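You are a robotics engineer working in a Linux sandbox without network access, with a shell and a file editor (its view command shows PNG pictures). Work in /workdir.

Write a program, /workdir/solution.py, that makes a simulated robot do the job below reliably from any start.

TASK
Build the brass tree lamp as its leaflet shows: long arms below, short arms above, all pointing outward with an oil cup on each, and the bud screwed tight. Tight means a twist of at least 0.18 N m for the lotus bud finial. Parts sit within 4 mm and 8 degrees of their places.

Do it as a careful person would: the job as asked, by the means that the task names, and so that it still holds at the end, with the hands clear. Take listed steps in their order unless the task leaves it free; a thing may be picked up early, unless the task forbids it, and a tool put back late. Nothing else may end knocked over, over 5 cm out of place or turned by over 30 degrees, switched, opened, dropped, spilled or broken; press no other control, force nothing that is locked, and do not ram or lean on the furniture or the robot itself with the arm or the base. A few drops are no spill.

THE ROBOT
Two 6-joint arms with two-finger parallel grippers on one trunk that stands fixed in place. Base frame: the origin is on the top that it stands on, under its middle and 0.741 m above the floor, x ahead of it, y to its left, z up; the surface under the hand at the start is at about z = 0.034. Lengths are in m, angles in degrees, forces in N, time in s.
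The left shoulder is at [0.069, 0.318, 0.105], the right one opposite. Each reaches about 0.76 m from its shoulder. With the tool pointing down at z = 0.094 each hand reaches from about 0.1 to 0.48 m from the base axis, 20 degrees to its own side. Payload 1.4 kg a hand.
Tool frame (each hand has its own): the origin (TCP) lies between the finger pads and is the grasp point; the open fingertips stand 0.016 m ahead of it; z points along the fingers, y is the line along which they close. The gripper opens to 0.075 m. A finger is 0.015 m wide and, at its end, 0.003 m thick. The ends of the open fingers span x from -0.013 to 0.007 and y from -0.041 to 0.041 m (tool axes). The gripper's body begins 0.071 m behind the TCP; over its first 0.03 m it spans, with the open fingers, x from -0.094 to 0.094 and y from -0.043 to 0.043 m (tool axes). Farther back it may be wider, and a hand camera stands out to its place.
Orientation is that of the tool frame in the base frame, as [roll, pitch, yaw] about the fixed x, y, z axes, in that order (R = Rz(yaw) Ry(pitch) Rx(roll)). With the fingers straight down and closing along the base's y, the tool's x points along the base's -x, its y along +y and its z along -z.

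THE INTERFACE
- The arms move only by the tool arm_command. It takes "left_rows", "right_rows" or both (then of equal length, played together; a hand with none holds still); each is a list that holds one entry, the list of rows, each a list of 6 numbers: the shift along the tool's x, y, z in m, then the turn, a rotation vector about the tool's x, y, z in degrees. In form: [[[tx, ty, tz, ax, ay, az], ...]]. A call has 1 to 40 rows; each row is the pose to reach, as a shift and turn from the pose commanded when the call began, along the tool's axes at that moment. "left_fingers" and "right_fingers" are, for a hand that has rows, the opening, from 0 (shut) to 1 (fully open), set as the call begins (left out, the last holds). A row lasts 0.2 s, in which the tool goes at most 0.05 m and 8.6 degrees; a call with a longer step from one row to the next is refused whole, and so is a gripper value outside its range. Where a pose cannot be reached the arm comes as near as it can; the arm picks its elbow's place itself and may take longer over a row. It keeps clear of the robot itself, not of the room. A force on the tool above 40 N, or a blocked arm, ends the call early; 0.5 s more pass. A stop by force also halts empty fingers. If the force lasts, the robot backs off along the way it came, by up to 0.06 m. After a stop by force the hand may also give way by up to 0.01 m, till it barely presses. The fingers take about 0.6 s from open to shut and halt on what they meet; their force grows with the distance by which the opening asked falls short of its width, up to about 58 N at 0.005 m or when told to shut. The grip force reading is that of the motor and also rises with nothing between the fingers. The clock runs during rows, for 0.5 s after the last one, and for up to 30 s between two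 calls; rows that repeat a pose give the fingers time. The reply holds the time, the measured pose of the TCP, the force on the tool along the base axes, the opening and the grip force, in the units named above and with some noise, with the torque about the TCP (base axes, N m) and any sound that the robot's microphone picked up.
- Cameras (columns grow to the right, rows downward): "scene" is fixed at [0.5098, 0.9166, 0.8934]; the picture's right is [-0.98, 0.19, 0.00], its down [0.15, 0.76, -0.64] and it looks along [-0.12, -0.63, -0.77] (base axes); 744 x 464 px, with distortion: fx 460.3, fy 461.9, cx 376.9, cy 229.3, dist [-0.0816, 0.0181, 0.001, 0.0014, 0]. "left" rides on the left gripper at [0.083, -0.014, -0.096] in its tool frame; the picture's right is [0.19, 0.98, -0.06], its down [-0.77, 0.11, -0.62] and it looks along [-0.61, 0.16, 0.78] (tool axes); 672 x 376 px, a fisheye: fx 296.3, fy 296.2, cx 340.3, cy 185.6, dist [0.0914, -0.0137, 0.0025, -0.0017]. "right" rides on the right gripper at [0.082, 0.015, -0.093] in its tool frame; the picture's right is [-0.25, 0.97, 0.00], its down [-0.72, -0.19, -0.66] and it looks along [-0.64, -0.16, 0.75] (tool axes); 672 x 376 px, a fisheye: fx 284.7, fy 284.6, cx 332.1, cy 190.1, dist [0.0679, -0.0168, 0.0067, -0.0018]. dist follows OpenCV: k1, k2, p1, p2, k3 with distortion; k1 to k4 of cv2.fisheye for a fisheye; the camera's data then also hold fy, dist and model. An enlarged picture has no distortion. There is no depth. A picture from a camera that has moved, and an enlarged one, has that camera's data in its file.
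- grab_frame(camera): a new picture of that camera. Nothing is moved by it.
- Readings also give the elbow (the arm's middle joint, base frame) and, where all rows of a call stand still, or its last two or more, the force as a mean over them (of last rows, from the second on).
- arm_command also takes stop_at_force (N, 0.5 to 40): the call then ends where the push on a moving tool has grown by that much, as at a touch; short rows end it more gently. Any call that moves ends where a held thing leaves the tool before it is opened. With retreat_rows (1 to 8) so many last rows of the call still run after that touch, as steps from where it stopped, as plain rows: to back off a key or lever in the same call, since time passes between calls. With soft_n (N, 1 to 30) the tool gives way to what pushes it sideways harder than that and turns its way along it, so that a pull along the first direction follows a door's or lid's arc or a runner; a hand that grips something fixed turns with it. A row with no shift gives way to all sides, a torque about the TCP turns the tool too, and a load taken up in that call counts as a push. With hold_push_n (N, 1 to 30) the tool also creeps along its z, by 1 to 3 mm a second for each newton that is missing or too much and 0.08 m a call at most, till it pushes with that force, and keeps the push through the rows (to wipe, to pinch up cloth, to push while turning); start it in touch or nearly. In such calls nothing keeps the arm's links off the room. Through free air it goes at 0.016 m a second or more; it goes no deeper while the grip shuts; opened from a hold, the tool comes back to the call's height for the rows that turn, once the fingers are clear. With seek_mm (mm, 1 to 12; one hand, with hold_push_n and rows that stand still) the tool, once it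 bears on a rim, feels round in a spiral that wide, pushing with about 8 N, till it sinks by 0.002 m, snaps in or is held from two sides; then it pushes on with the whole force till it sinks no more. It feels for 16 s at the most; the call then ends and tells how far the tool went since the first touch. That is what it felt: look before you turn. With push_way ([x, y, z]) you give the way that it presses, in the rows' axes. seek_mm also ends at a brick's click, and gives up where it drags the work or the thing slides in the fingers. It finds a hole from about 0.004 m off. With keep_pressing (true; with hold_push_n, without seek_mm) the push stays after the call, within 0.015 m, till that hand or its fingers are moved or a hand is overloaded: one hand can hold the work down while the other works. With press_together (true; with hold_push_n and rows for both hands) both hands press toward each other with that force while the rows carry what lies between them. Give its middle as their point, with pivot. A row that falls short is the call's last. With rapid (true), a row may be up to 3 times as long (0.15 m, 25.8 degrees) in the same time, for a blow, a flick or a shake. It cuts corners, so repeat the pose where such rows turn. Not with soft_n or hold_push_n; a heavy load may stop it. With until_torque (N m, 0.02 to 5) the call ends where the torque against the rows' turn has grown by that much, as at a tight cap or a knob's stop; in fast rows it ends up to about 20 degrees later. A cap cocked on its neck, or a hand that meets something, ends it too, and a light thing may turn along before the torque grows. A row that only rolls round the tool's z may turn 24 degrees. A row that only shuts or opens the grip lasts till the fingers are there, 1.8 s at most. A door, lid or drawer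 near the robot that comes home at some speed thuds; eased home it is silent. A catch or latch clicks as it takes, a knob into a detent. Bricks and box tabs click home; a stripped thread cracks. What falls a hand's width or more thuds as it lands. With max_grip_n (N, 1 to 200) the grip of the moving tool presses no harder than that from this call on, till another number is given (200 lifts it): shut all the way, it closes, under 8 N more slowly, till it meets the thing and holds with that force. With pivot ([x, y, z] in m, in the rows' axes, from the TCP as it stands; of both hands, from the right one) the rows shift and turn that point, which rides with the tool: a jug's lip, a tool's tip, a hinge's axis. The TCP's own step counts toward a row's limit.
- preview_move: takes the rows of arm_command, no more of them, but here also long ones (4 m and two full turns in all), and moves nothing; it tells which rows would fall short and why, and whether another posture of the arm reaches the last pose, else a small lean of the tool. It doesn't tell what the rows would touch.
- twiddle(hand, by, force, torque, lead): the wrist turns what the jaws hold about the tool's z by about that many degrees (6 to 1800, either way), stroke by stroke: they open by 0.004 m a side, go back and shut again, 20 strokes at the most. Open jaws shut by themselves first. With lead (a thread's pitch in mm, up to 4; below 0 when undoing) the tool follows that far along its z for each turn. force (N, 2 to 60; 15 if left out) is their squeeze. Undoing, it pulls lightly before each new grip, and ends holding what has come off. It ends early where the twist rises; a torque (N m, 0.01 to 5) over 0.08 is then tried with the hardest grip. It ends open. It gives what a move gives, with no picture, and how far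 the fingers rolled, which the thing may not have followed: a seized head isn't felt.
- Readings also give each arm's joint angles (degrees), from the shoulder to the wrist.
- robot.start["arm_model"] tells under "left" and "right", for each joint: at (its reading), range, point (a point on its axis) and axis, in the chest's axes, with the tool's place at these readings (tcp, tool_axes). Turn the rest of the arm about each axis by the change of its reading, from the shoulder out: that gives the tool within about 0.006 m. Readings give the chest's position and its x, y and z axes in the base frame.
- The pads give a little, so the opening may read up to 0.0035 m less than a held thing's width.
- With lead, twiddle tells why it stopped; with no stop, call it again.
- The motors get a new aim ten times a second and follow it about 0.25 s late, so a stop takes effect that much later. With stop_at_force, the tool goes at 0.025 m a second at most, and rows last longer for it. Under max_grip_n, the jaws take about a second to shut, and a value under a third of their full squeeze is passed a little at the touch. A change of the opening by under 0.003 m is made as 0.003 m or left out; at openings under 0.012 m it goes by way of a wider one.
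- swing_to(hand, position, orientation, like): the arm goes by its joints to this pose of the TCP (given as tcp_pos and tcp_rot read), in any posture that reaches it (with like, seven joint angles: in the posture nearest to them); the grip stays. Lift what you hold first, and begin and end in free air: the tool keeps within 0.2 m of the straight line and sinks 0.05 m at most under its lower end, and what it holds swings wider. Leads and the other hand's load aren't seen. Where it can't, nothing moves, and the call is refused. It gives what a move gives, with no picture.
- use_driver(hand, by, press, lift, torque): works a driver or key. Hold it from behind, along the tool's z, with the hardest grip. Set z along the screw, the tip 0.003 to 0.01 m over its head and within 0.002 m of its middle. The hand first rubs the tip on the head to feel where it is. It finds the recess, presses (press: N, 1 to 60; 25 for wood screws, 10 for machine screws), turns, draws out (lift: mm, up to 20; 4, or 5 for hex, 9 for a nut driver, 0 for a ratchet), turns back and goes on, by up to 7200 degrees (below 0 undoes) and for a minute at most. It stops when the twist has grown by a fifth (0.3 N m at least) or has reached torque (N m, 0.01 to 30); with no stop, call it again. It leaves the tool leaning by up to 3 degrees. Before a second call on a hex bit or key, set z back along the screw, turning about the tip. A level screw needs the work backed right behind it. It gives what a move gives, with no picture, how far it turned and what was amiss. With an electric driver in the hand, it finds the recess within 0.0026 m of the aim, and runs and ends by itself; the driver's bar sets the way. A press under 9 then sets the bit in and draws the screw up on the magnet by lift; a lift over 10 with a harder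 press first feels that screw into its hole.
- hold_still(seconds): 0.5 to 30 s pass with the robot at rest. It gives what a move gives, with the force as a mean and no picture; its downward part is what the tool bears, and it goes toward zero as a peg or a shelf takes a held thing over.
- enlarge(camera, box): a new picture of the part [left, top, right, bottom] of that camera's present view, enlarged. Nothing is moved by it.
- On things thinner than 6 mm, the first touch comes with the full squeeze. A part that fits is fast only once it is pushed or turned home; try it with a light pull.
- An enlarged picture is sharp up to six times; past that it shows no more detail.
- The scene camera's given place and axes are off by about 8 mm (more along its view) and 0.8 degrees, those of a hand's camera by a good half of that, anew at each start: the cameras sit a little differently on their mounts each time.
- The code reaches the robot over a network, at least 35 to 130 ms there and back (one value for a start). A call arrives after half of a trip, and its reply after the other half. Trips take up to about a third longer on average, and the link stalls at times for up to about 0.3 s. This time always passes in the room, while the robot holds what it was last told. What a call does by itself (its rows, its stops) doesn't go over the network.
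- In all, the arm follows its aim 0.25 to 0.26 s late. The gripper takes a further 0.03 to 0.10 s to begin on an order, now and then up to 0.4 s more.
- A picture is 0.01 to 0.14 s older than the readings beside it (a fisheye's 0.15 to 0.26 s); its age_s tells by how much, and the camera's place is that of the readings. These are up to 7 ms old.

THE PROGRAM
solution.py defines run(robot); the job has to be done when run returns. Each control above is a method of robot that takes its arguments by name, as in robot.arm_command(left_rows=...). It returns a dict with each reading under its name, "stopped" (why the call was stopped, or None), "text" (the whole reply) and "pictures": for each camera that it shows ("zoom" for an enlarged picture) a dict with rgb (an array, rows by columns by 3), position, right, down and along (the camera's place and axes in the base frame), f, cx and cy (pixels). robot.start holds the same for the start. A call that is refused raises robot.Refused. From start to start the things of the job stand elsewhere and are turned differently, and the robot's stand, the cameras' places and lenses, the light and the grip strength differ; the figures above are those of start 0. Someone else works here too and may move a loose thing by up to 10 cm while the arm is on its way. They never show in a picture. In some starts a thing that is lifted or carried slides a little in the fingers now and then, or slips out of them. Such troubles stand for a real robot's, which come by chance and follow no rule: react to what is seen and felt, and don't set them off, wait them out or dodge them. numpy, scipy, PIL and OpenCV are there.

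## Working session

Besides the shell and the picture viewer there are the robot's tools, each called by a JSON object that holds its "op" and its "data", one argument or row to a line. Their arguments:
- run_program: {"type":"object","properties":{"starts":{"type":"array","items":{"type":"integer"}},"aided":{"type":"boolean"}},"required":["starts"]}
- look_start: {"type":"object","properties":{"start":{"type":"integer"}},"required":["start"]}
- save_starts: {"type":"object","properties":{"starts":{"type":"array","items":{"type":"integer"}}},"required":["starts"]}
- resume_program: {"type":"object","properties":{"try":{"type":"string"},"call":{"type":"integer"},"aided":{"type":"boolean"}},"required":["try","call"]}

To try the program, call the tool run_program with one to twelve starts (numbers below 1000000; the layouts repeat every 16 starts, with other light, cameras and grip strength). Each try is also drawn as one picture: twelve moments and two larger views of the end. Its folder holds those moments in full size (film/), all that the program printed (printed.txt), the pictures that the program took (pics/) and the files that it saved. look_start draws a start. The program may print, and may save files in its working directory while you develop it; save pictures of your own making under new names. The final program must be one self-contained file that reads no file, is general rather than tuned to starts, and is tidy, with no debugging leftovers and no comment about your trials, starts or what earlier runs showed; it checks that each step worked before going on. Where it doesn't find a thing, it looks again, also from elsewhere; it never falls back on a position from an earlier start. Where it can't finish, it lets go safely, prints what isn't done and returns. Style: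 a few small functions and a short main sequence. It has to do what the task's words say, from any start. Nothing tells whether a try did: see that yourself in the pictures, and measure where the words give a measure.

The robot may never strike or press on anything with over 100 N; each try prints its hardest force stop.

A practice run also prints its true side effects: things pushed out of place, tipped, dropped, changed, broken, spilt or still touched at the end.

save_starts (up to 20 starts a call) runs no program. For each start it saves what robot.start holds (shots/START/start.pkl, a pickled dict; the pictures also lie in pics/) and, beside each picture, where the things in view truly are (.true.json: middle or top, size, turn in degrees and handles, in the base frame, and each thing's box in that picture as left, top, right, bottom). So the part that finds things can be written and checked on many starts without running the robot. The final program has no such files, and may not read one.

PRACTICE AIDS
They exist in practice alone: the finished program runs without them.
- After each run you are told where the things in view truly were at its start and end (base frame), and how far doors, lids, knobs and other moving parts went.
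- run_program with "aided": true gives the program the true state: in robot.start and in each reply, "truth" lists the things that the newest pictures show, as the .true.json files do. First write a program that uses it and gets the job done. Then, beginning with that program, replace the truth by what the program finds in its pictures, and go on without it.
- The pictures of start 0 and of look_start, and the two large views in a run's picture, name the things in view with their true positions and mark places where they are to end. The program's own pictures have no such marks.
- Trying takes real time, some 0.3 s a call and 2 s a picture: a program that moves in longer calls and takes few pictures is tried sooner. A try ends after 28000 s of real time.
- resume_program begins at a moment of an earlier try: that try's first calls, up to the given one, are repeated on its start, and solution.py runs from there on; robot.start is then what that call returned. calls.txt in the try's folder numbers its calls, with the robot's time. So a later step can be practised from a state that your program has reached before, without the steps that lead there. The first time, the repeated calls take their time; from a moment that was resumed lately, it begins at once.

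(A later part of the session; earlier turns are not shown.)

```bash
cd /workdir && cat src/85_handle.py src/87_clear.py
```

```text
# ---------------------------------------------------------------- taking, passing and seating parts

def reach(room, hand, pose):
    way = way_out(hand, pose)
    travel(room, hand, hand.joints(way[-1]))
    hand.settle(way[2])
    hand.glide(pose)


def grasp(hand, thing, grip, width):
    """Shut the fingers, which centre the part and swing it flat to their pads."""
    hand.set_fingers(0)
    up = grip[2, :3]
    askew = np.degrees(np.arcsin(up[1])) if thing.kind in ("cup", "spacer") else 0
    by_wall = abs(askew) > 30
    if not (2 * MM if by_wall else max(width - 8 * MM, 3.5 * MM)) < hand.opening < width + 6 * MM:
        hand.set_fingers(width + TAKE)
        raise Setback(f"the fingers missed the {thing.kind}")
    swing = turn(unit(np.cross(up, Y)), askew - by_wall * np.sign(askew) * WALL_SLANT)
    hand.grip = (grip @ screw(unscrew(inv(thing.pose @ grip) @ hand.pose) * [1, 0, 1, 0, 1, 0])
                 @ shift(7 * MM * Z) @ swing @ shift(-7 * MM * Z))


def let_go(hand, opening):
    hand.load = None
    hand.set_fingers(opening)
    hand.glide(*way_out(hand, hand.pose)[2::3])


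def pick(room, thing, hand, grip, width):
    travel(room, hand.mate, PARKED)
    hand.set_fingers(width + TAKE)
    travel(room, hand, hand.joints(way_out(hand, thing.pose @ grip)[-1]))
    sight(room, [hand], {thing: level(thing, 2 * MM, 2, 0.6 * MM, 0.5)})
    try:
        hand.settle(way_out(hand, thing.pose @ grip)[2])
        hand.glide(thing.pose @ grip)
        sight(room, [hand], {thing: level(thing, 1.5 * MM, 1.5, 0.4 * MM, 0.5)})
        if norm((hand.pose - thing.pose @ grip)[:3, 3]) > 5 * MM:
            raise Setback(f"the {thing.kind} has moved")
        grasp(hand, thing, grip, width)
    except Setback:
        let_go(hand, width + TAKE)
        raise
    hand.load = thing
    hand.glide(way_up(hand, hand.pose, 0.07)[-1])
    sight(room, [hand], {thing: in_fingers(hand)})


def meeting(room, giver, grip, opening):
    """Joint angles at which the giver offers its part, and at which the taker waits before it."""
    taker, back = giver.mate, shift(np.outer([0, -0.03, -0.06], Z))
    poses = any_way(RNG.uniform([0.15, -0.2, 0.13], [0.45, 0.2, 0.36], (6000, 3)))
    give, take = (hand.joints((poses @ g)[:, None] @ back) for hand, g in ((giver, giver.grip), (taker, grip)))
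    slack = np.minimum(giver.slack(give), taker.slack(take)).min(1)
    worth = slack.clip(None, 15) - 20 * poses[:, 2, 3] - np.abs(give[:, 0] - giver.q).max(1) / 30
    spaces = [Space(room, hand, room.cruise, alone=True) for hand in (giver, taker)]
    for i in [i for i in np.argsort(-worth) if slack[i] > 5][:100]:
        arms = taker.body(take[i, 0], opening)[2 * len(FINGER):], giver.bulk(give[i])
        if min(spaces[0].gap(give[i]).min(), spaces[1].gap(take[i], opening).min(), ball_gap(*arms) + 0.02) > 0.02:
            return give[i, 0], take[i, -1]
    return None


def hand_over(room, plan, giver):
    thing, taker = giver.load, giver.mate
    free = apart(giver, giver.grip, giver.opening + 2 * MM, plan.grips, plan.widths)
    costs = np.where(free & (plan.costs < 12.5), plan.to_go[taker], np.inf) + RNG.uniform(0, 0.3, free.shape)
    costs += 2 * (plan.grips[..., :3, 2] @ giver.grip[:3, 2] - 0.3).clip(0)
    for i in np.argsort(costs, None)[:min(80, np.isfinite(costs).sum())]:
        grip, width = plan.grips.reshape(-1, 4, 4)[i], plan.widths[i % len(plan.widths)]
        if postures := meeting(room, giver, grip, width + TAKE):
            break
    else:
        raise Setback(f"the hands find no way to pass the {thing.kind}")
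    taker.set_fingers(width + TAKE)
    arrange(room, giver, *postures)
    sight(room, [taker, giver], {thing: level(thing, 1.5 * MM, 3, 1.5 * MM, 3)})
    try:
        taker.settle(thing.pose @ grip @ shift(-0.025 * Z))
        taker.glide(thing.pose @ grip)
        grasp(taker, thing, grip, width)
    except Setback:
        taker.glide(taker.pose @ shift(-0.06 * Z))
        raise
    giver.load, taker.load = None, thing
    giver.relax()
    giver.set_fingers(giver.opening + RELEASE + 2 * MM)
    giver.glide(giver.pose @ shift(-0.06 * Z))
    sight(room, [taker, giver], {thing: in_fingers(taker)})


def slide_on(hand, seated, plan):
    """Lower the part in short steps. Where it catches, shake it, and then lift it and try aside."""
    for height in np.arange(plan.snug + 3 * MM, plan.depth + 0.014, 0.013)[::-1]:
        hand.settle(shift(height * Z) @ seated)
    heights, aim = np.linspace(plan.snug - 4 * MM, -1.5 * MM, int(plan.snug / 0.008) + 2), seated
    for height in heights:
        for k in range(12):
            if k > 1:
                aside = np.r_[0.8 * MM * np.sqrt(k) * turn(Z, 137.5 * k)[:3, 0], 0, 0, 3 * np.sin(2 * k)]
                aim = seated @ inv(hand.grip) @ screw(aside) @ hand.grip
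                hand.glide(shift(2 * MM * Z) @ hand.pose, shift(((hand.pose - seated)[2, 3] + 3 * MM) * Z) @ aim)
            hand.glide(shift(height * Z) @ aim, tremble=k > 0 or height == heights[0])
            if (hand.pose - seated)[2, 3] < max(height + 2.5 * MM, 2 * MM):
                break
        else:
            raise Setback(f"the {plan.kind} does not slide on")


def line_up(room, hand, plan, seat, twist):
    """Bring the held part over its seat, watched by both cameras. Gives the tool's seated pose."""
    thing, watcher, (carrier, place) = hand.load, hand.mate, seat

    def over(height):
        return shift(height * Z) @ carrier.pose @ place @ twist @ hand.grip

    def joint():
        points = apply(over(plan.depth + 0.012) @ inv(hand.grip), thing.shape.balls[:, :3])
        points = np.vstack([points, spots(carrier)])
        return points[norm(points - (carrier.pose @ place @ plan.mouth)[:3, 3], axis=1) < 0.05]

    q = hand.joints(np.array([hand.pose, *way_out(hand, over(0)), over(plan.depth + 0.02)]))
    eyes = [over(plan.depth) @ hand.mount] + [watcher.pose @ watcher.mount] * bool(room.failures)
    post, before = vantage(room, watcher, joint(), np.array(eyes)[:, :3, 3], q), carrier.pose
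    arrange(room, watcher, post, q[-1])
    for _ in range(3):
        sight(room, [hand, watcher], {thing: in_fingers(hand), carrier: level(carrier, 1.5 * MM, 1, MM, 0.3)}, joint())
        if norm((hand.pose - over(0))[:2, 3]) < 5 * MM and norm(unscrew(inv(hand.pose) @ over(0))[3:]) < 3:
            break
        hand.glide(over(plan.depth + 0.015))
    for part in set(room.lamp) - {carrier}:
        part.pose = shift((carrier.pose - before)[:3, 3] * [1, 1, 0]) @ part.pose
    return over(0)


def check_seat(room, thing, seat):
    carrier, place = seat
    seen = [thing] if carrier.kind == "foot" else [thing, carrier]
    sight(room, room.hands, {part: level(part, MM, 2, MM, 1) for part in seen})
    off = inv(carrier.pose @ place) @ thing.pose
    if norm(off[:3, 3] * [0.5, 0.5, 1]) > 4 * MM or off[2, 2] < np.cos(np.radians(7)):
        thing.lost = True
        raise Setback(f"the {thing.kind} is not on its seat")


def insert(room, hand, plan, seat, twist):
    thing, seated = hand.load, line_up(room, hand, plan, seat, twist)
    try:
        slide_on(hand, seated, plan)
        hand.relax()
        check_seat(room, thing, seat)
    except Setback:
        thing.seat = None if hand.load else seat
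        hand.glide(shift((plan.depth + 0.02) * Z) @ seated)
        raise
    thing.seat = seat
    let_go(hand, hand.opening + RELEASE + MM)
    check_seat(room, thing, seat)


def deliver(room, plan):
    """Bring the part that one hand holds to a seat, passing it on where that hand cannot."""
    for _ in range(4):
        hand = next(hand for hand in room.hands if hand.load)
        twists = symmetries(plan.kind)
        costs = plan.seating(hand, twists @ hand.grip, hand.opening + MM)
        if costs.min() < HAND_OVER + plan.to_go[hand.mate].min():
            costs += 0.5 * room.failures * RNG.random(costs.shape)
            seat, twist = np.unravel_index(costs.argmin(), costs.shape)
            return insert(room, hand, plan, plan.seats[seat], twists[twist])
        hand_over(room, plan, hand)
    raise Setback(f"no grip brings the {plan.kind} to its place")
# ---------------------------------------------------------------- bringing parts within easy reach

MIDDLE = 0.33 * X


def ease(room, thing, points):
    """How well places suit a thing. The lamp is best between the arms; a part at half an arm's
    reach, away from lamp, trunk, blocks and shelf."""
    def distance(place, enough=1):
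        return norm((points - place)[..., :2], axis=-1).clip(0, enough)

    radius = np.minimum(*[distance(hand.stand[:3, 3]) for hand in room.hands])
    if thing.kind == "foot":
        return -distance(MIDDLE) - 2 * (0.32 - radius).clip(0)
    blocks = sum(distance(block.centre, 0.2) for block in room.things if "block" in block.kind)
    return (distance(room.lamp[0].centre, 0.25) + distance(0, 0.25) + 0.4 * blocks
            - (np.abs(radius - 0.38) - 0.08).clip(0) - (points @ room.ahead - room.edge + 0.12).clip(0))


def put_down(room, hand):
    """Lay the held part, as flat as the grip allows, on a spot that stays free and easy to get at."""
    thing, count = hand.load, 4000
    places = (RNG.dirichlet([1, 1], count)[..., None] * RNG.choice(room.places, (count, 2))).sum(1)
    rest, tilts = RNG.integers(0, 2, count), RNG.choice([0, 0, 15, 40, 80], count)
    poses = (turn(Z, RNG.uniform(0, 360, count)) @ turn(Y, tilts) @ turn(Z, RNG.uniform(0, 360, count))
             @ np.array([*rests(thing.kind, thing.shape)])[rest] @ shift(-thing.shape.bounds[:3]))
    poses = shift(places - np.outer(apply(poses, thing.shape.hull)[..., 2].min(1), Z)) @ poses
    later = bare(room, STEPS)
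    later.things += room.loose
    space = Space(later, hand, -2 * MM, alone=True)
    gaps = space.clearance(moved(poses, thing.shape.balls + [0, 0, 0, 0.01]))
    costs = (effort(space, way_out(hand, poses @ hand.grip), hand.opening + TAKE) + np.where(gaps > 0, 0, np.inf)
             - 60 * gaps - 30 * ease(room, thing, places) + 10 * rest * ("arm" not in thing.kind) + tilts / 5)
    if np.isinf(costs.min()):
        raise Setback(f"the {thing.kind} cannot be laid down as it is held")
    reach(room, hand, poses[costs.argmin()] @ hand.grip)
    let_go(hand, hand.opening + TAKE)
    sight(room, [hand], {thing: level(thing, 3 * MM, 4, MM, 2)})


def touches(thing, hand, poses):
    """The way in which the shut fingers bear on a thing when lowered from each pose; 0 if they miss."""
    tips, skin = hand.gripper(0)[hand.gripper(0)[:, 2] > -0.03], thing.skin
    tree, normals = cKDTree(skin), np.zeros((len(poses), 3))
    for depth in np.arange(9, 0, -1) * MM:
        centres = apply(poses, tips[:, :3]) - depth * Z
        gaps, nearest = tree.query(centres, distance_upper_bound=8 * MM)
        closest = np.arange(len(poses)), (gaps - tips[:, 3]).argmin(1)
        met = (gaps - tips[:, 3])[closest] < 0.5 * MM
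        normals[met] = unit(skin[nearest[closest][met]] - centres[closest][met])
    return normals


def strokes(room, hand, thing, ways):
    """For each way of a thing, how surely a fingertip on it draws it along, and from which tool pose."""
    space, past = (Space(room, hand, -2 * MM, without, alone=True) for without in ([], [thing]))
    starts = pokes(space, thing.cloud[thing.cloud[:, 2] < thing.cloud[:, 2].min() + 0.035] + 6 * MM * Z)
    starts = starts[np.isfinite(effort(space, way_up(hand, starts, 0.05), 0))]
    normals = np.array([touches(thing, hand, shift(3.5 * MM * off) @ starts) for off in (X, Y, -X, -Y)])
    for way in ways:
        pulls = unit(0.6 * unit(way[[1, -1]] - way[[0, -2]]) - Z)
        sure = np.interp(normals @ pulls.T, [0.5, 0.9], [0.3, 1]).prod(0).min(1)
        best = np.argsort(-sure)[:80]
        poses = shift(way[::-4] - 5 * MM * Z) @ starts[best, None]
        costs = effort(past, np.concatenate([poses, way_up(hand, poses[:, 0], 0.05)], 1), 0)
        yield max(zip(sure[best] / (1 + costs / 20), starts[best]), key=first, default=(0, None))


def best_stroke(room, thing):
    """The likely gain in ease, the hand, the tool's start and the way, in two legs, of the best
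    stroke. An end that grazes the shelf just swings aside."""
    legs = turn(Z, RNG.uniform(0, 360, (1500, 2)))[..., :3, 0] * RNG.uniform(MM, 0.011, (1500, 2, 1))
    ways, roomy = np.cumsum(legs.repeat(10, 1), 1), copy(room)
    roomy.edge += 0.025 * ("arm" in thing.kind)
    gains = ease(room, thing, thing.centre + ways[:, -1]) - ease(room, thing, thing.centre) - norm(legs, axis=2).sum(1)
    outline = moved(thing.pose, thing.shape.balls[::len(thing.shape.balls) // 150 + 1])
    gaps = Space(roomy, room.hands[0], without=[thing]).clearance(moved(shift(ways), outline))
    gains = (gaps.min(1) > 0) * (gains + gaps[:, -1] - 0.02 + 0.01 * room.failures * (thing.kind in PARTS))
    best = np.argsort(-gains)[np.arange(min(30, int(np.sum(gains > 0)**0.5)))**2]
    for i in best[:12 * (thing.kind in PARTS)]:
        gains[i] += 0.1 * handy(room, Thing(thing.kind, thing.shape, shift(ways[i, -1]) @ thing.pose))
    return max(((sure * gains[i], hand, start, ways[i]) for hand in room.hands
                for i, (sure, start) in zip(best, strokes(room, hand, thing, ways[best]))), key=first, default=[0])


def drag(room, thing, hand, start, way):
    """Press a fingertip on the thing and draw it over the table."""
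    travel(room, hand.mate, PARKED)
    hand.set_fingers(0)
    travel(room, hand, hand.joints(way_up(hand, start, 0.05)[-1]))
    spot = inv(thing.pose) @ start
    sight(room, [hand], {thing: level(thing, 2 * MM, 2, 0.6 * MM, 0.5)})
    if norm(off := (thing.pose @ spot - start)[:3, 3]) > 8 * MM:
        raise Setback(f"the {thing.kind} has moved")
    hand.settle(start := shift(off) @ start)
    try:
        for poses in ([start] * 10, through([start, *shift(way) @ start], 6 * MM, 5)):
            hand.press(poses, 8 if thing.kind == "foot" else 3)
    finally:
        for part in room.lamp if thing.kind == "foot" else [thing]:
            part.pose, part.lost = shift((hand.pose - start)[:3, 3] * [1, 1, 0]) @ part.pose, part is thing
        hand.forget_aim()
        hand.glide(way_up(hand, hand.pose, 0.06)[-1])


def shelve(room, thing):
    """Carry or drag a thing to an easier place, or else one of those that are in the way."""
    foot = room.lamp[0]
    goal = MIDDLE if thing is foot else nearest_hand(room, thing.centre).stand[:3, 3]
    way, more = unit((thing.centre - goal) * [1, 1, 0]), 0.01 * room.failures + 0.08 * (thing is foot)
    near = {part: norm(part.centre - thing.centre + 0.08 * way) for part in room.loose if part is not thing}
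    things = [thing] + [part for part in sorted(near, key=near.get) if near[part] < 0.12 + more]
    if thing is not foot and abs(np.cross(foot.centre - goal, way)[2]) < 0.08 + more:
        things.insert(1, foot)
    crowded = thing is not foot and np.isfinite(best_pick(bare(room, []), thing)[0])
    for may_drag, other in product([False, True] if crowded else [True], things):
        if other is not foot and (hold := best_pick(room, other))[0] < np.inf:
            pick(room, other, *hold[1:])
            return put_down(room, hold[1])
        if may_drag and (stroke := best_stroke(room, other))[0] > MM:
            return drag(room, other, *stroke[1:])
    raise Setback(f"no hand reaches the {thing.kind}")


def bare(room, steps):
    """The room as it would be without the loose parts, and with these steps done."""
    later = copy(room)
    later.things = [thing for thing in room.things if thing not in room.loose]
    for step in steps:
        for seat in free_seats(later, step):
            later.things.append(Thing(step.kind, room.shapes[step.kind], seat[0].pose @ seat[1], seat))
    return later


def next_seats(room, step):
    """The free seats, or only the one that its neighbours would make hard to reach."""
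    seats, costs = free_seats(room, step), []
    for i in range(-len(seats), 0):
        last = bare(room, [step])
        seat = last.things.pop(i).seat
        costs.append(Plan(last, step, [seat]).least)
    return seats if max(costs) < 2.5 else [seats[np.argmax(costs)]]


def handy(room, thing):
    """Whether a hand would get at a part even when the lamp has grown up to it."""
    last = max(i for i, step in enumerate(STEPS) if step.kind == thing.kind)
    return np.isfinite(best_pick(bare(room, STEPS[:last + 1]), thing)[0])


def hemmed_in(room):
    """The things to move before building on: the bare foot if an arm's base crowds it, else parts."""
    if len(room.lamp) == 1 and ease(room, room.lamp[0], room.lamp[0].centre) < -0.38:
        return room.lamp
    for thing in room.loose:
        thing.handy = thing.handy or handy(room, thing)
    return [thing for thing in room.loose if not thing.handy]
```

```bash
cd /workdir && cat src/80_plan.py src/90_main.py
```

```text
# ---------------------------------------------------------------- choosing grips

TAKE, RELEASE = 12 * MM, 7 * MM
HAND_OVER = 4
ALL_ROUND = np.arange(0, 360, 15)

# The leaflet's steps. A kind goes on a carrier so many mm out and up, at these angles. It clears
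# the carrier when `depth` mm above its seat, and fits it closely over the last `snug` mm.
Step = namedtuple("Step", "kind carrier out up angles depth snug")
STEPS = [Step("large cross", "foot", 0, 66, [0], 118, 79),
         Step("long arm", "large cross", 19, 22, [0, 90, 180, 270], 21, 21),
         Step("cup", "long arm", 88, 28, [0], 12, 11),
         Step("spacer", "foot", 0, 88, [0], 96, 57),
         Step("small cross", "foot", 0, 147, [45], 37, 22),
         Step("short arm", "small cross", 16.8, 22, [0, 90, 180, 270], 21, 21),
         Step("cup", "short arm", 54, 28, [0], 12, 11),
         Step("bud", "small cross", 0, 30, [0], 7, 7)]


def arm_pinches(curve, straights):
    """By collar, tenon or dish, by the tube's sides, and across it where it is too straight to roll."""
    pinches = [(0, 6.5, Y, 10, 4, 0), (0, 4.5, X, 10, 3.7, 0.3), (0, -12, X, 8, 3.7, 1)]
    pinches += [(curve(1)[0], 26.5, turn(Z, angle)[:3, 1], 21, 4, 12) for angle in range(0, 180, 20)]
    for t, angle in [*product(straights, [90]), *product([0.3, 0.45, 0.65], [0]), *product(straights[:2], [-35, 35])]:
        x, _, z = curve(t)
        line = turn(unit(curve(t, 1)), angle)[:3, 1]
        pinches.append((x, z, line, 10, 3.7 + 2.5 * t if angle == 90 else 7, x / 40 + 0.4 * bool(angle)))
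    return pinches


# At full stretch the fingers are nearly level, and a cup can only be had by its slanting wall.
LEVEL, WALL_SLANT = range(104, 134, 3), 14
BY_WALL = [(10.5, 23, side * turn(Y, -dip)[:3, 2], 21, 0, 50 - dip / 2, -90 - dip)
           for side in (1, -1) for dip in (25, 30, 35, 40, 50)]

# Where each kind may be pinched: x and z of the spot, the line of closing, the width there and how
# far the fingertips pass the spot (all in mm), how poor a hold that gives, and perhaps from where.
PINCHES = {
    "large cross": [(0, 12, Y, 54.5, 7, 0), (21, 12, Y, 16.4, 5, 0.8)],
    "small cross": [(0, 12, Y, 50, 7, 0), (19, 12, Y, 16.4, 5, 0.5)],
    "long arm": arm_pinches(LONG_ARM, [0.31, 0.45, 0.68]),
    "short arm": arm_pinches(SHORT_ARM, [0.13, 0.5, 0.7]),
    "cup": [(0, 26, Y, 43, 9, 0), (0, 2, Y, 23, 5, 3), (0, 28, Y, 43, 6, 1, *LEVEL), *BY_WALL],
    "spacer": [(0, 29.5, Y, 34, 10, 0), (0, 53, Y, 25, 6, 0.3), (0, 6, Y, 25, 6, 0.5),
               *[(0, 54, turn(X, roll)[:3, 1], 30, 12, 1 + abs(roll), *LEVEL) for roll in (0, 12, -12, 24, -24)]],
    "bud": [(0, 41, Y, 30.5, 8, 0.3), (0, 8, Y, 20, 6, 0)]}


def symmetries(kind):
    return turn(Z, [0] if "arm" in kind else ALL_ROUND[::6] if "cross" in kind else ALL_ROUND)


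def way_up(hand, T, height):
    """Tool poses that lead up. Far out, where the arm has no reach to spare, it swings as a whole."""
    heights = np.linspace(0, height, 4)[1:, None]
    side = np.cross(T[..., None, :3, 3] - hand.stand[:3, 3], Z)
    swing = unit(side) * heights * np.interp(norm(side, axis=-1, keepdims=True), [0.5, 0.62], [0, 90])
    ways = screw(np.concatenate([0 * swing, swing], -1)) @ T[..., None, :, :]
    ways[..., :3, 3] = T[..., None, :3, 3] + heights * Z
    return ways


def way_out(hand, T):
    """Tool poses that lead from a grip out to free air: back along the fingers, then up."""
    back = T[..., None, :, :] @ shift(np.outer([0, -0.012, -0.025], Z))
    return np.concatenate([back, way_up(hand, back[..., -1, :, :], 0.05)], -3)


def pokes(space, points):
    """Free tool poses, leaning every way, with the tips of the shut fingers on some of the points."""
    found = []
    for _ in range(60):
        heading, tilt, roll = RNG.uniform([0, 110, 0], [360, 180, 360], (5000, 3)).T
        poses = shift(RNG.choice(points, 5000)) @ turn(Z, heading) @ turn(Y, tilt) @ turn(Z, roll) @ shift(-FINGERTIP * Z)
        found += [*poses[np.isfinite(effort(space, poses[:, None], 0))]]
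        if len(found) > 600:
            break
    return np.reshape(found, (-1, 4, 4))


@cache
def all_grips(kind, shape):
    """The tool poses in a part's frame, by symmetry and pinch, that meet it nowhere else, with
    their widths and costs."""
    found = []
    for x, z, line, width, overlap, cost, *angles in PINCHES[kind]:
        width *= shape.size
        for way in (line, -line)[:1 if len(symmetries(kind)) > 4 else 2]:
            spot = shift(np.array([x, 0, z]) * MM * shape.size)
            spot[:3, :3] = Rotation.align_vectors(way, Y)[0].as_matrix()
            for grip in spot @ turn(Y, angles or np.arange(0, 360, 10)) @ shift([-1.2 * MM, 0, overlap * MM - FINGERTIP]):
                along, across, ahead = apply(inv(grip), shape.skin).T / MM
                across = across[(ahead < 17) & (along < 6.5) & (along > 0.85 * ahead - 19.5)
                                & (np.abs(across) < width / 2 + 12)]
                if np.ptp(across) < width + 1.5:
                    middle = (across.min() + across.max()) / 2
                    found.append((grip @ shift(middle * MM * Y), round(np.ptp(across)) * MM, cost))
    grips, widths, costs = map(np.array, zip(*found))
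    return symmetries(kind)[:, None] @ grips, widths, costs


def effort(space, ways, openings):
    """A cost for each way of the tool, which grows near obstacles and joint limits."""
    q = space.hand.joints(ways)
    slack = space.hand.slack(q).min(-1)
    gaps, openings = np.where(slack > 2, 1.0, 0), np.broadcast_to(openings, slack.shape)
    for step, opening in product(range(q.shape[-2]), np.unique(openings)):
        some = (gaps > MM) & (openings == opening)
        gaps[some] = np.minimum(gaps[some], space.gap(q[some][:, step], opening))
    return np.where(gaps > MM, 3 * MM / gaps.clip(MM) + 5 / slack.clip(2), np.inf)


def apart(hand, grip, width, grips, widths):
    """Which grips of the other hand leave this one room, on the same thing."""
    def padded(hand, opening):
        spheres = hand.gripper(opening)
        return spheres + np.outer(spheres[:, 3] > 0.015, [0, 0, 0, 0.012])

    others = np.array([padded(hand.mate, w + TAKE) for w in widths])
    return ball_gap(moved(grips, others), moved(grip, padded(hand, width + RELEASE))) > 4 * MM


class Plan:
    """What it costs each hand to bring a step's part from each grip to one of the seats."""

    def __init__(self, room, step, seats):
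        self.room, self.kind, self.seats = room, step.kind, seats
        self.depth, self.snug = step.depth * MM * room.size, step.snug * MM * room.size
        self.mouth = shift(("arm" not in step.kind) * self.depth * Z)
        self.grips, self.widths, self.costs = all_grips(step.kind, room.shapes[step.kind])
        self.direct = {hand: self.seating(hand, self.grips, self.widths).min((0, 1)) + self.costs
                       for hand in room.hands}
        self.to_go = {hand: self.via_mate(hand) for hand in room.hands}
        self.least = min(map(np.min, self.direct.values()))

    def seating(self, hand, grips, widths):
        """The cost of setting the part on each seat, with each grip; more where the camera is blind to it."""
        seated = np.array([carrier.pose @ place @ grips for carrier, place in self.seats])
        down = shift(np.outer(np.arange(self.depth + 0.015, 0.005, -0.025), Z)) @ seated[..., None, :, :]
        space, widths = Space(self.room, hand, alone=True), np.broadcast_to(widths, seated.shape[:-2])
        costs = effort(space, np.concatenate([way_out(hand, seated), down], -3), widths + RELEASE)
        able = np.isfinite(costs)
        costs[able] = np.maximum(costs[able], effort(space, down[able], widths[able] - 5 * MM))
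        ends = (down[..., 0, :, :] @ hand.mount)[able], (seated @ inv(grips) @ self.mouth)[able]
        gaze = np.linspace(*ends, 20, axis=1)[:, :-6, :, 3] * [1, 1, 1, 6 * MM]
        costs[able] += 0.8 * (space.clearance(gaze) < 0)
        return costs

    def via_mate(self, hand):
        costs = np.minimum(self.direct[hand], 2 * HAND_OVER + self.direct[hand].min())
        costs = np.minimum(costs, 3 * HAND_OVER + self.direct[hand.mate].min())
        for i in np.argsort(self.direct[hand.mate])[:8:2]:
            free = apart(hand.mate, self.grips[0, i], self.widths[i], self.grips, self.widths).any(0)
            costs[free] = np.minimum(costs[free], HAND_OVER + self.direct[hand.mate][i])
        return costs


def best_pick(room, thing, to_go=None):
    """The cost, hand, grip and width of the best way to take up a part; after failures, another."""
    (grips, widths, holds), options = all_grips(thing.kind, room.shapes[thing.kind]), []
    for hand in room.hands:
        ways = np.concatenate([way_out(hand, thing.pose @ grips), way_up(hand, thing.pose @ grips, 0.07)], -3)
        costs = (effort(Space(room, hand, -2 * MM, alone=True), ways, widths + TAKE) + 0.2 * holds
                 + (to_go[hand] if to_go else 0) + 0.4 * room.failures * RNG.random(len(holds)))
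        costs += 3 * (Space(room, hand, without=[thing]).clearance(moved(thing.pose @ grips, hand.gaze)) < 0)
        best = np.unravel_index(costs.argmin(), costs.shape)
        options.append((costs[best], hand, grips[best], widths[best[1]]))
    return min(options, key=first)


def free_seats(room, step):
    taken = [(t.seat[0], t.seat[1][:2].tolist()) for t in room.lamp if t.kind == step.kind]
    return [(carrier, place) for carrier in room.lamp if carrier.kind == step.carrier
            for place in turn(Z, step.angles) @ shift(np.array([step.out, 0, step.up]) * MM * room.size)
            if (carrier, place[:2].tolist()) not in taken]
# ---------------------------------------------------------------- keeping track, and the job

PARTS = ["large cross", "spacer", "small cross", "bud"] + 4 * ["long arm", "short arm", "cup", "cup"]


def missing(room):
    return list((Counter(PARTS) - Counter(thing.kind for thing in room.things)).elements())


def steps_left(room):
    return [step for step in STEPS if free_seats(room, step)]


def first_look(room):
    """Calibrate the arms on the table's grain, and find the shelf, the foot and the parts."""
    find_shelf(room)
    views = survey(room)
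    room.height = calibrate(room.hands, views)
    refine_shelf(room, views)
    volume, room.shapes = Volume(room, views, table_cells(room)), make_shapes()
    find(room, views, volume, ["foot"])
    if not room.things:
        raise Setback("the lamp's foot is not to be seen")
    room.size = room.things[0].shape.size
    room.shapes = {kind: shape.sized(room.size) for kind, shape in room.shapes.items()}
    volume.value = volume.value.clip(0, WOODY) / WOODY
    find(room, views, volume, ["large block", "small block"])
    if sum(block.quality > 0.55 for block in room.things[1:]) < 2 and room.failures < 2:
        room.things.clear()
        raise Setback("a wooden block is not to be seen")
    find(room, views, Volume(room, views, table_cells(room)), PARTS)
    room.places = np.array([(*thing.centre[:2], room.height) for thing in room.things])
    room.cruise = OVER_PARTS


def look_about(room, middle, radius, count):
    """New pictures of the table round a place, and the missing parts that they show."""
    cells = table_cells(room)
    cells = cells[norm((cells - middle)[:, :2], axis=1) < radius]
    hands = [hand for hand in room.hands if radius > 0.5 or hand is nearest_hand(room, middle)]
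    for hand in room.hands:
        travel(room, hand, PARKED)
    views = scan(room, hands, cells, count)
    if missing(room):
        find(room, views, Volume(room, views, cells), missing(room))
    return views


def resting_on(room, carrier):
    return [carrier] + [t for part in room.lamp[1:] if part.seat[0] is carrier for t in resting_on(room, part)]


def realign(room, views, carrier, marks, slide, spin):
    """Shift and turn a carrier with all that rests on it, as the views show the clearest of the marks."""
    moves = [(0.25, np.eye(4))]
    for mark in marks:
        seen = copy(mark)
        fit({seen: leeway(inv(mark.pose) @ carrier.pose, slide, slide, 0.1 * MM, 0.01, 0.01, spin)}, views)
        moves.append((seen.quality, seen.pose @ inv(mark.pose)))
    for part in resting_on(room, carrier):
        part.pose = max(moves, key=first)[1] @ part.pose


def review_lamp(room):
    """See where the lamp stands now, and whether each part is still on its seat."""
    foot = room.lamp[0]
    views = look_about(room, foot.centre, 0.2, 6)
    realign(room, views, foot, [foot], 0.04, 0.1)
    for carrier in [foot] + [part for part in room.lamp if "cross" in part.kind]:
        marks = [part for part in resting_on(room, carrier) if part.kind.endswith(("cross", "arm", "cup"))]
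        realign(room, views, carrier, marks or [foot], 0.3 * MM, 12)
    foot.lost = False
    for part in room.lamp[1:]:
        if part.kind == "cup" or "arm" in part.kind:
            seen = copy(part)
            fit({seen: level(part, MM, 1, MM, 1)}, views, set(room.things) - {part})
            part.lost |= seen.quality < 0.3 or norm((seen.centre - part.centre) * [0.5, 0.5, 1]) > 4 * MM
        if part.lost and not inspect(room, part):
            part.seat = None


def inspect(room, part):
    """Whether a close look, or else another from elsewhere, shows the part on its seat."""
    eyes = []
    for _ in range(3):
        for hand in room.hands:
            travel(room, hand, vantage(room, hand, spots(part), eyes, [hand.mate.q]))
            eyes.append((hand.pose @ hand.mount)[:3, 3])
        with suppress(Setback):
            part.pose = part.seat[0].pose @ part.seat[1]
            check_seat(room, part, part.seat)
            return True
    return False


def take_stock(room):
    """Find again whatever is not where it was thought to be."""
    for hand in room.hands:
        if hand.load and (room.failures % 3 == 0 or hand.load.kind != steps_left(room)[0].kind):
            put_down(room, hand)
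    if any(thing.lost for thing in room.lamp):
        review_lamp(room)
    for thing in [thing for thing in room.loose if thing.lost]:
        room.things.remove(thing)
        look_about(room, thing.centre, 0.2, 5)


def advance(room, step):
    """Make way for the step, or else bring one more of its parts to a seat."""
    if not room.held and step.kind in missing(room):
        look_about(room, room.lamp[0].centre, 2, 10)
        if step.kind not in [thing.kind for thing in room.loose]:
            raise Setback(f"no {step.kind} is to be seen")
    if not room.held and room.failures < 6 and (things := hemmed_in(room)):
        return shelve(room, things[room.failures % len(things)])
    plan = Plan(room, step, next_seats(room, step))
    if not room.held:
        if np.isinf(plan.least):
            return shelve(room, room.lamp[0])
        picks = [(*best_pick(room, thing, plan.to_go), thing) for thing in room.loose if thing.kind == step.kind]
        cost, hand, grip, width, thing = min(picks, key=first)
        if np.isinf(cost):
            return shelve(room, picks[room.failures % len(picks)][-1])
        pick(room, thing, hand, grip, width)
    deliver(room, plan)


def work(room):
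    """Do the next piece of the job. Gives whether all is done."""
    if not room.things:
        first_look(room)
    take_stock(room)
    if steps := steps_left(room):
        advance(room, steps[0])
    elif room.twist < TIGHT:
        room.twist = screw_down(room)
        room.lamp[0].lost = True
    else:
        return True
    return False


def run(robot):
    room = Room(robot)
    for _ in range(120):
        try:
            if room.failures > 12 or work(room):
                break
            room.failures = 0
        except (Setback, robot.Refused) as setback:
            print(f"Setback: {setback}")
            room.failures += 1
    for hand in room.hands:
        with suppress(Setback, robot.Refused):
            if hand.load:
                put_down(room, hand)
            travel(room, hand, PARKED)
    left = Counter(PARTS) - Counter(thing.kind for thing in room.lamp)
    if left or room.twist < TIGHT:
        print(f"Not done: {''.join(f'{n} x {kind} not fitted, ' for kind, n in left.items())}"
              f"the bud's twist is {room.twist:.2f} N m.")
    else:
        print(f"The lamp is built, and the bud bore {room.twist:.2f} N m.")
```

```bash
cd /workdir && cat src/20_arm.py src/75_sight.py
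```

```text
# ---------------------------------------------------------------- the arms

LINKS = [((0, 0, 0.105), Z), ((0.02, 0, 0), Y), ((0, 0, 0.264), Y),
         ((0.245, 0, 0.06), Y), ((0.074, 0, 0), Z), ((0, 0, 0), X)]
FLANGE = shift([0.1663, 0, -0.044]) @ turn(Y, 90)
LIMITS = np.array([[-145, -88, -71, -88, -88, -118], [145, 118, 85, 88, 88, 118]])
MASSES = [(1, 1.47, (0, 0, 0.132)), (2, 0.98, (0.12, 0, 0.054)), (3, 0.47, (0.06, 0, 0.055)),
          (4, 0.4, (0.035, 0, 0)), (6, 0.7, (-0.04, 0, -0.1))]
WIDEST, FINGERTIP = 0.075, 0.016
FRICTION = np.array([0.2, 0.55, -0.7, 0.55, 0.55, 0.55])

# How an arm may differ from its readings: a rigid move, joint zeros, flex per N m, camera bracket.
ERROR_MEAN = np.r_[np.zeros(12), 0, 0.05, 0.055, 0.33, 0.57, 0, np.zeros(6)]
ERROR_SPREAD = np.r_[[15 * MM] * 3, 1.5, 1.5, 0.7, 0.7, 1, 1, 3, 3, 3, 1e-3, 0.02, 0.02, 0.05, 0.1, 1e-3,
                     4 * MM, 4 * MM, 8 * MM, [0.45] * 3]


def link_frames(stand, q):
    """The frames of the six links and of the tool."""
    frames = [stand]
    for i, (offset, axis) in enumerate(LINKS):
        frames.append(frames[-1] @ shift(offset) @ turn(axis, q[..., i]))
    return frames[1:] + [frames[-1] @ FLANGE]


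def joint_angles(stand, T):
    """Inverse kinematics. A pose beyond reach gives an elbow angle outside LIMITS."""
    T = inv(stand) @ T @ inv(FLANGE)
    heading = np.degrees(np.arctan2(T[..., 1, 3], T[..., 0, 3]))
    T = turn(Z, -heading) @ T
    pitch = np.arctan2(-T[..., 2, 0], T[..., 0, 0])
    out = T[..., 0, 3] - 0.02 - 0.074 * np.cos(pitch)
    up = T[..., 2, 3] - 0.105 + 0.074 * np.sin(pitch)
    upper, fore = 0.264, np.hypot(0.245, 0.06)
    bend = np.arccos(np.clip((out**2 + up**2 - upper**2 - fore**2) / (2 * upper * fore), -1, 1))
    shoulder = np.arctan2(out, up) - np.arctan2(fore * np.sin(bend), upper + fore * np.cos(bend))
    elbow = bend - np.arctan2(0.245, 0.06)
    W = turn(Y, -np.degrees(pitch)) @ T
    rest = [shoulder, elbow, pitch - shoulder - elbow,
            np.arctan2(W[..., 1, 0], W[..., 0, 0]), np.arctan2(W[..., 2, 1], W[..., 2, 2])]
    return np.stack([heading, *np.degrees(rest)], -1)


def gravity_torques(frames):
    torques = np.zeros(frames[0].shape[:-2] + (6,))
    for link, mass, centre in MASSES:
        for i, (_, axis) in enumerate(LINKS[:link + 1]):
            lever = (frames[link] @ [*centre, 1] - frames[i][..., 3])[..., :3]
            moment = np.cross(lever, -9.81 * mass * Z)
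            torques[..., i] += (moment * (frames[i][..., :3, :3] @ axis)).sum(-1)
    return torques


def balls(start, end, radius, spacing=1.2):
    """A row of balls (x, y, z, radius), given in mm."""
    count = int(np.ceil(norm(np.subtract(end, start)) / (spacing * radius))) + 1
    return np.c_[np.linspace(start, end, count), np.full(count, radius)] * MM


def moved(T, spheres):
    centres = apply(T, spheres[..., :3])
    return np.concatenate([centres, np.broadcast_to(spheres[..., 3:], centres.shape[:-1] + (1,))], -1)


def finger_balls():
    rows, z = [], 14.3
    while z > -72:
        radius = np.interp(z, [-66, -12, 14.3], [14, 3.6, 1.7])
        heel = np.interp(z, [-66, -43, 16], [-94, -55, -5])
        rows.append(balls((5.5 - radius, radius, z), (heel + radius, radius, z), radius, 1.6))
        z -= 1.7 * radius
    return np.vstack(rows)


FINGER = finger_balls()
PALM = np.vstack([balls((-78, y, -88), (-8, y, -88), 20) for y in (-28, 0, 28)]
                 + [balls((-44, 0, -120), (-44, 0, -175), 36)])
ELBOW = MM * np.array([(x, y, z, 42) for x, z in ((0, 0), (30, 45), (70, 60)) for y in (-30, 30)])
LIMBS = {1: balls((0, 0, 70), (0, 0, 264), 47), 2: np.vstack([ELBOW, balls((105, 0, 58), (245, 0, 60), 43)]),
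         3: balls((74, 0, 62), (74, 0, 62), 42)}
POLE = np.vstack([balls((0, 0, 10), (0, 0, 60), 66), balls((0, 0, 50), (-200, 0, 600), 58)])


class Hand:
    """One arm with its gripper and camera. Poses and joint angles are the true ones, as far as
    the errors of its readings are known."""

    def __init__(self, robot, name):
        self.robot, self.name, self.reply = robot, name, robot.start
        self.stand = shift([0.06, 0.3 if name == "left" else -0.3, 0])
        self.lens = robot.start["pictures"][name]
        self.bracket = inv(self.reading) @ camera_pose(self.lens)
        self.set_errors(ERROR_MEAN)
        self.forget_aim()
        self.opening = self.read("opening")
        self.mate = self.load = self.grip = None
        back = (self.bracket @ [0, 0, -0.014, 1])[:3] / MM
        self.palm = np.vstack([PALM, balls(back, back, 21), balls(back, (-15, 0, -135), 11)])
        self.gaze = balls(back, (0, 0, 0), 12)
        self.base = moved(self.stand, np.vstack(
            [balls((0, 0, 30), (0, 0, 105), 66)]
            + [balls((x, -95, -6), (x, 95, -6), 18) for x in (-26, 0, 26)]))

    def set_errors(self, errors):
        self.errors = errors
        self.mount = self.bracket @ screw(errors[18:])

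    def read(self, name):
        return np.array(self.reply[f"{self.name}_{name}"])

    @property
    def reading(self):
        T = shift(self.read("tcp_pos"))
        T[:3, :3] = Rotation.from_euler("xyz", self.read("tcp_rot"), degrees=True).as_matrix()
        return T

    @property
    def pose(self):
        return self.true_pose(self.reading)

    @property
    def q(self):
        return self.joints(self.pose)

    def tool(self, q):
        return link_frames(self.stand, np.asarray(q, float))[-1]

    def joints(self, T):
        return joint_angles(self.stand, T)

    def bend(self, q):
        """How far the joints truly are from these readings. The rigid part fades at full stretch."""
        frames = link_frames(np.eye(4), q)
        axes = np.stack([T[..., :3, :3] @ axis for T, (_, axis) in zip(frames, LINKS)], -1)
        origins = np.stack([T[..., :3, 3] for T in frames[:6]], -1)
        moves = np.concatenate([np.radians(np.cross(origins, axes, axis=-2)), axes], -2)
        rigid = inv(moves + 1e-9 * np.eye(6)) @ self.errors[:6]
        rigid /= np.abs(rigid / 8.6).max(-1, keepdims=True).clip(1)
        return rigid + self.errors[6:12] + self.errors[12:18] * gravity_torques(frames)

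    def unbent(self, q, rounds=5):
        read = q
        for _ in range(rounds):
            read = (q - self.bend(read)).clip(LIMITS[0] - 4)
        return read

    def true_pose(self, reading):
        q = self.joints(reading)
        return self.tool(q + self.bend(q))

    def slack(self, q):
        """Degrees left to the nearest joint limit, or to the wrist standing over the shoulder."""
        a, b, c = np.moveaxis(np.radians(np.cumsum(q[..., 1:4], -1)), -1, 0)
        wrist = 0.02 + 0.264 * np.sin(a) + 0.245 * np.cos(b) + 0.06 * np.sin(b) + 0.074 * np.cos(c)
        left = np.minimum(np.minimum(q - LIMITS[0], LIMITS[1] - q).min(-1), (wrist - 0.05) * 200)
        read = self.unbent(q[left > 0], 1)
        left[left > 0] = np.minimum(left[left > 0], np.minimum(read - LIMITS[0], LIMITS[1] - read).min(-1))
        return left

    def gripper(self, opening):
        """The balls that cover fingers, palm and camera, in the tool frame."""
        finger = FINGER + [0, opening / 2, 0, 0]
        return np.vstack([finger, finger * [1, -1, 1, 1], self.palm])

    def carried(self):
        """The balls that cover what it holds, in the tool frame."""
        return self.load and moved(inv(self.grip), self.load.shape.balls)

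    def body(self, q, opening, load=None):
        """The balls that cover the gripper, a load and the arm."""
        frames = link_frames(self.stand, q)
        front = self.gripper(opening) if load is None else np.vstack([self.gripper(opening), load])
        return np.concatenate([moved(frames[-1], front)]
                              + [moved(frames[i], limb) for i, limb in LIMBS.items()], -2)

    def bulk(self, q=None):
        """What the other arm has to keep out of: only fingers and load may be approached closely."""
        body = self.body(self.q if q is None else q, self.opening, self.carried())
        body[..., 3] += 0.02 * (body[..., 3] > 0.015)
        return body.reshape(-1, 4)

    def play(self, poses, **options):
        """Run through the poses, one a row."""
        aims = self.tool(self.unbent(self.joints(np.array(poses))) + self.trim)
        aims, self.goal = through([self.aim, *aims], 0.049, 8.5), poses[-1]
        for i in range(0, len(aims), 20):
            self.command(aims[i:i + 20], **options)

    def command(self, aims, **options):
        rows = unscrew(inv(self.aim) @ aims)
        self.reply = self.robot.arm_command(**{f"{self.name}_rows": [rows.tolist()]}, **options)
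        self.mate.reply, self.aim = self.reply, aims[-1]
        if stopped := self.reply["stopped"] or "out of reach" in self.reply["text"]:
            self.forget_aim()
        if thing := self.load:
            thing.pose = self.pose @ inv(self.grip)
            if self.read("opening") < 0.4 * self.opening or "left the tool" in self.reply["text"]:
                self.load, thing.lost = None, True
                raise Setback(f"the {thing.kind} slipped from the fingers")
        if stopped and "torque grew" not in self.reply["text"]:
            raise Setback(f"the {self.name} arm was stopped: {self.reply['stopped'] or 'out of reach'}")

    def forget_aim(self):
        self.goal, self.aim, self.trim, self.aim_known = self.pose, self.reading, np.zeros(6), False

    def anchor(self):
        """Rows count from the last aim, which a stop leaves unknown: set it anew, in free air."""
        if not self.aim_known:
            self.forget_aim()
            with suppress(self.robot.Refused):
                self.reply = self.robot.swing_to(
                    hand=self.name, position=self.read("tcp_pos").tolist(),
                    orientation=self.read("tcp_rot").tolist(), like=self.read("joint angles").tolist())
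                self.aim_known = True

    def sweep(self, goal):
        """Turn all joints evenly to the goal, in rows as long as they may be, and ease in."""
        q = np.linspace(self.joints(self.goal), goal, 200)
        steps = unscrew(inv(self.tool(q[:-1])) @ self.tool(q[1:]))
        effort = np.maximum(norm(steps[:, :3], axis=1) / 0.046, norm(steps[:, 3:], axis=1) / 8)
        total = np.r_[0, np.cumsum(np.maximum(effort, np.abs(q[1] - q[0]).max() / 14))]
        marks = np.linspace(0, total[-1], int(total[-1]) + 2)[1:]
        marks = np.r_[marks[:-1], total[-1] - marks[0] * np.array([0.3, 0, 0])]
        self.play(self.tool(np.stack([np.interp(marks, total, a) for a in q.T], -1)))

    def follow(self, route):
        self.anchor()
        self.trim = np.zeros(6)
        for goal in route:
            self.sweep(goal)

    def glide(self, *goals, tremble=True):
        """Go straight from goal to goal, and shake off the joints' friction with a fading tremble."""
        poses = through([self.goal, *goals], 0.01, 5)
        swings = np.linspace(1, 0, 8) * (-1)**np.arange(8) if tremble else [0]
        self.play([*poses, *self.tool(self.joints(poses[-1]) + np.outer(swings, FRICTION))])

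    def settle(self, goal):
        """Glide to a goal in free air, and make up for the sag under the load."""
        for gain in (0.9, 0.6, 0.4, 0.3):
            self.glide(goal)
            if not 0.8 * MM < norm((self.pose - goal)[:3, 3]) < 0.015:
                break
            self.trim = self.trim + gain * (self.joints(goal) - self.q)

    def press(self, poses, force):
        """Run through the poses while bearing down, and go on bearing down."""
        self.play(poses, hold_push_n=force, push_way=(-self.aim[2, :3]).tolist(), keep_pressing=True)

    def relax(self):
        """Stop pushing."""
        self.play([self.pose])

    def set_fingers(self, opening, **options):
        self.command(np.array([self.aim]), **{f"{self.name}_fingers": min(opening / WIDEST, 1)},
                     **options)
        self.opening = float(self.read("opening"))

    def enlarge(self, box):
        return self.robot.enlarge(camera=self.name, box=[int(v) for v in box])["pictures"]["zoom"]

    def look(self, points):
        """A picture enlarged round the points."""
        height, width = self.lens["rgb"].shape[:2]
        rays = unit(apply(inv(self.pose @ self.mount), points))
        angle = np.arccos(rays[:, 2:])
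        pixels = (unit(rays[:, :2]) * angle * (1 + self.lens["dist"][0] * angle**2)
                  * self.lens["f"] + [self.lens["cx"], self.lens["cy"]])
        half = np.clip(np.ptp(pixels, axis=0).max() / 2 + 18, 45, 150)
        centre = np.clip((pixels.min(0) + pixels.max(0)) / 2, half, [width - half, height - half])
        return View(self, self.enlarge([*centre - half, *centre + half]))

    def look_round(self):
        """All that the camera sees beyond the fingers, pieced together from enlarged pictures."""
        wide = dict(rgb=np.zeros((600, 1400, 3), np.uint8), f=480, cx=700, cy=460)
        for left in (50, 382, 216):
            tile = self.enlarge([left, 0, left + 240, 240])
            k = wide["f"] / tile["f"]
            M = np.array([[k, 0, wide["cx"] - k * tile["cx"]], [0, k, wide["cy"] - k * tile["cy"]]])
            cv2.warpAffine(tile["rgb"], M, (1400, 600), wide["rgb"], borderMode=cv2.BORDER_TRANSPARENT)
        return View(self, {**tile, **wide})
# ---------------------------------------------------------------- closer looks

def vantage(room, hand, points, others=(), mate_at=()):
    """Joint angles from which the hand's camera sees the points best, from another side than the
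    other eyes, and which leave the other arm room for its postures. The last may hide the points."""
    middle = points.mean(0)
    targets = RNG.uniform([-1, -0.5, 1], [1, -0.1, 1], (40000, 3)) * RNG.uniform(0.15, 0.35, (40000, 1))
    q = hand.joints(any_way(middle + 0 * targets) @ shift(-targets) @ inv(hand.mount))
    q = np.vstack([hand.q, q[hand.slack(q) > 4], RNG.uniform(*0.9 * LIMITS, (1000, 6))])
    cameras = hand.tool(q) @ hand.mount
    rays = cameras[:, :3, 3] - middle
    x, y, z = -(rays[:, None] @ cameras[:, :3, :3])[:, 0].T
    worth = (np.abs(x) < z) & (np.abs(y + 0.3 * z) < 0.2 * z) & (rays[:, 2] > 0.3 * z) & (z > 0.15)
    worth = (worth + 1e-3) / (0.1 + norm(rays, axis=1)) / (400 + np.abs(q - hand.q).max(1))
    for eye in others:
        worth *= norm(np.cross(unit(rays), unit(eye - middle)), axis=1).clip(0, 0.9)
    space, best = Space(room, hand, room.cruise, alone=True, mate_at=mate_at), (0, None)
    screens = [moved(t.pose, t.shape.balls * [1, 1, 1, 2]) for t in room.things]
    screens = np.vstack(screens + [hand.mate.body(at, hand.mate.opening) for at in mate_at[-1:]])
    screens = screens[(cdist(screens[:, :3], points).min(1) > 0.012) | (screens[:, 3] > 5 * MM)]
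    for some in np.array_split(np.argsort(-worth), 40):
        some = some[worth[some] > best[0]]
        for i in some[space.gap(q[some]) > 0.018]:
            shown = 0.05 + np.mean(~behind(screens, points, cameras[i, :3, 3]))
            best = max(best, (worth[i] * shown**3, i), key=first)
    if not best[0]:
        raise Setback(f"the {hand.name} camera finds no place to look from")
    return q[best[1]]


def in_fingers(hand):
    """The moves by which a held thing may be off."""
    return leeway(hand.grip @ shift(0.01 * Z), 1.2 * MM, 0.5 * MM, 1.2 * MM, 3, 4, 3)


def spots(thing):
    return apply(thing.pose, thing.shape.balls[:, :3])


def sight(room, hands, spreads, points=None):
    """Look at the points, or else at the first thing, and place the things there anew."""
    things = list(spreads)
    views = [hand.look(spots(things[0]) if points is None else points) for hand in hands]
    before, results = [thing.pose for thing in things], []
    for wider in (1, 2, 3, 4, 6, 6):
        fit({thing: wider * spreads[thing] for thing in things}, views, room.things, at_odds=len(views) > 1)
        qualities = [thing.quality for thing in things]
        results.append((np.mean(qualities) - 0.01 * wider, qualities, [thing.pose for thing in things]))
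        for thing, pose in zip(things, before):
            thing.pose = pose
        if min(qualities) > 0.7:
            break
    _, qualities, poses = max(results, key=first)
    for thing, quality in zip(things, qualities):
        thing.lost = quality < 0.42
        if thing.lost:
            raise Setback(f"the {thing.kind} is not where it should be")
    for thing, pose in zip(things, poses):
        thing.pose = pose
    for hand in room.hands:
        if hand.load in things:
            hand.grip = inv(hand.load.pose) @ hand.pose
```

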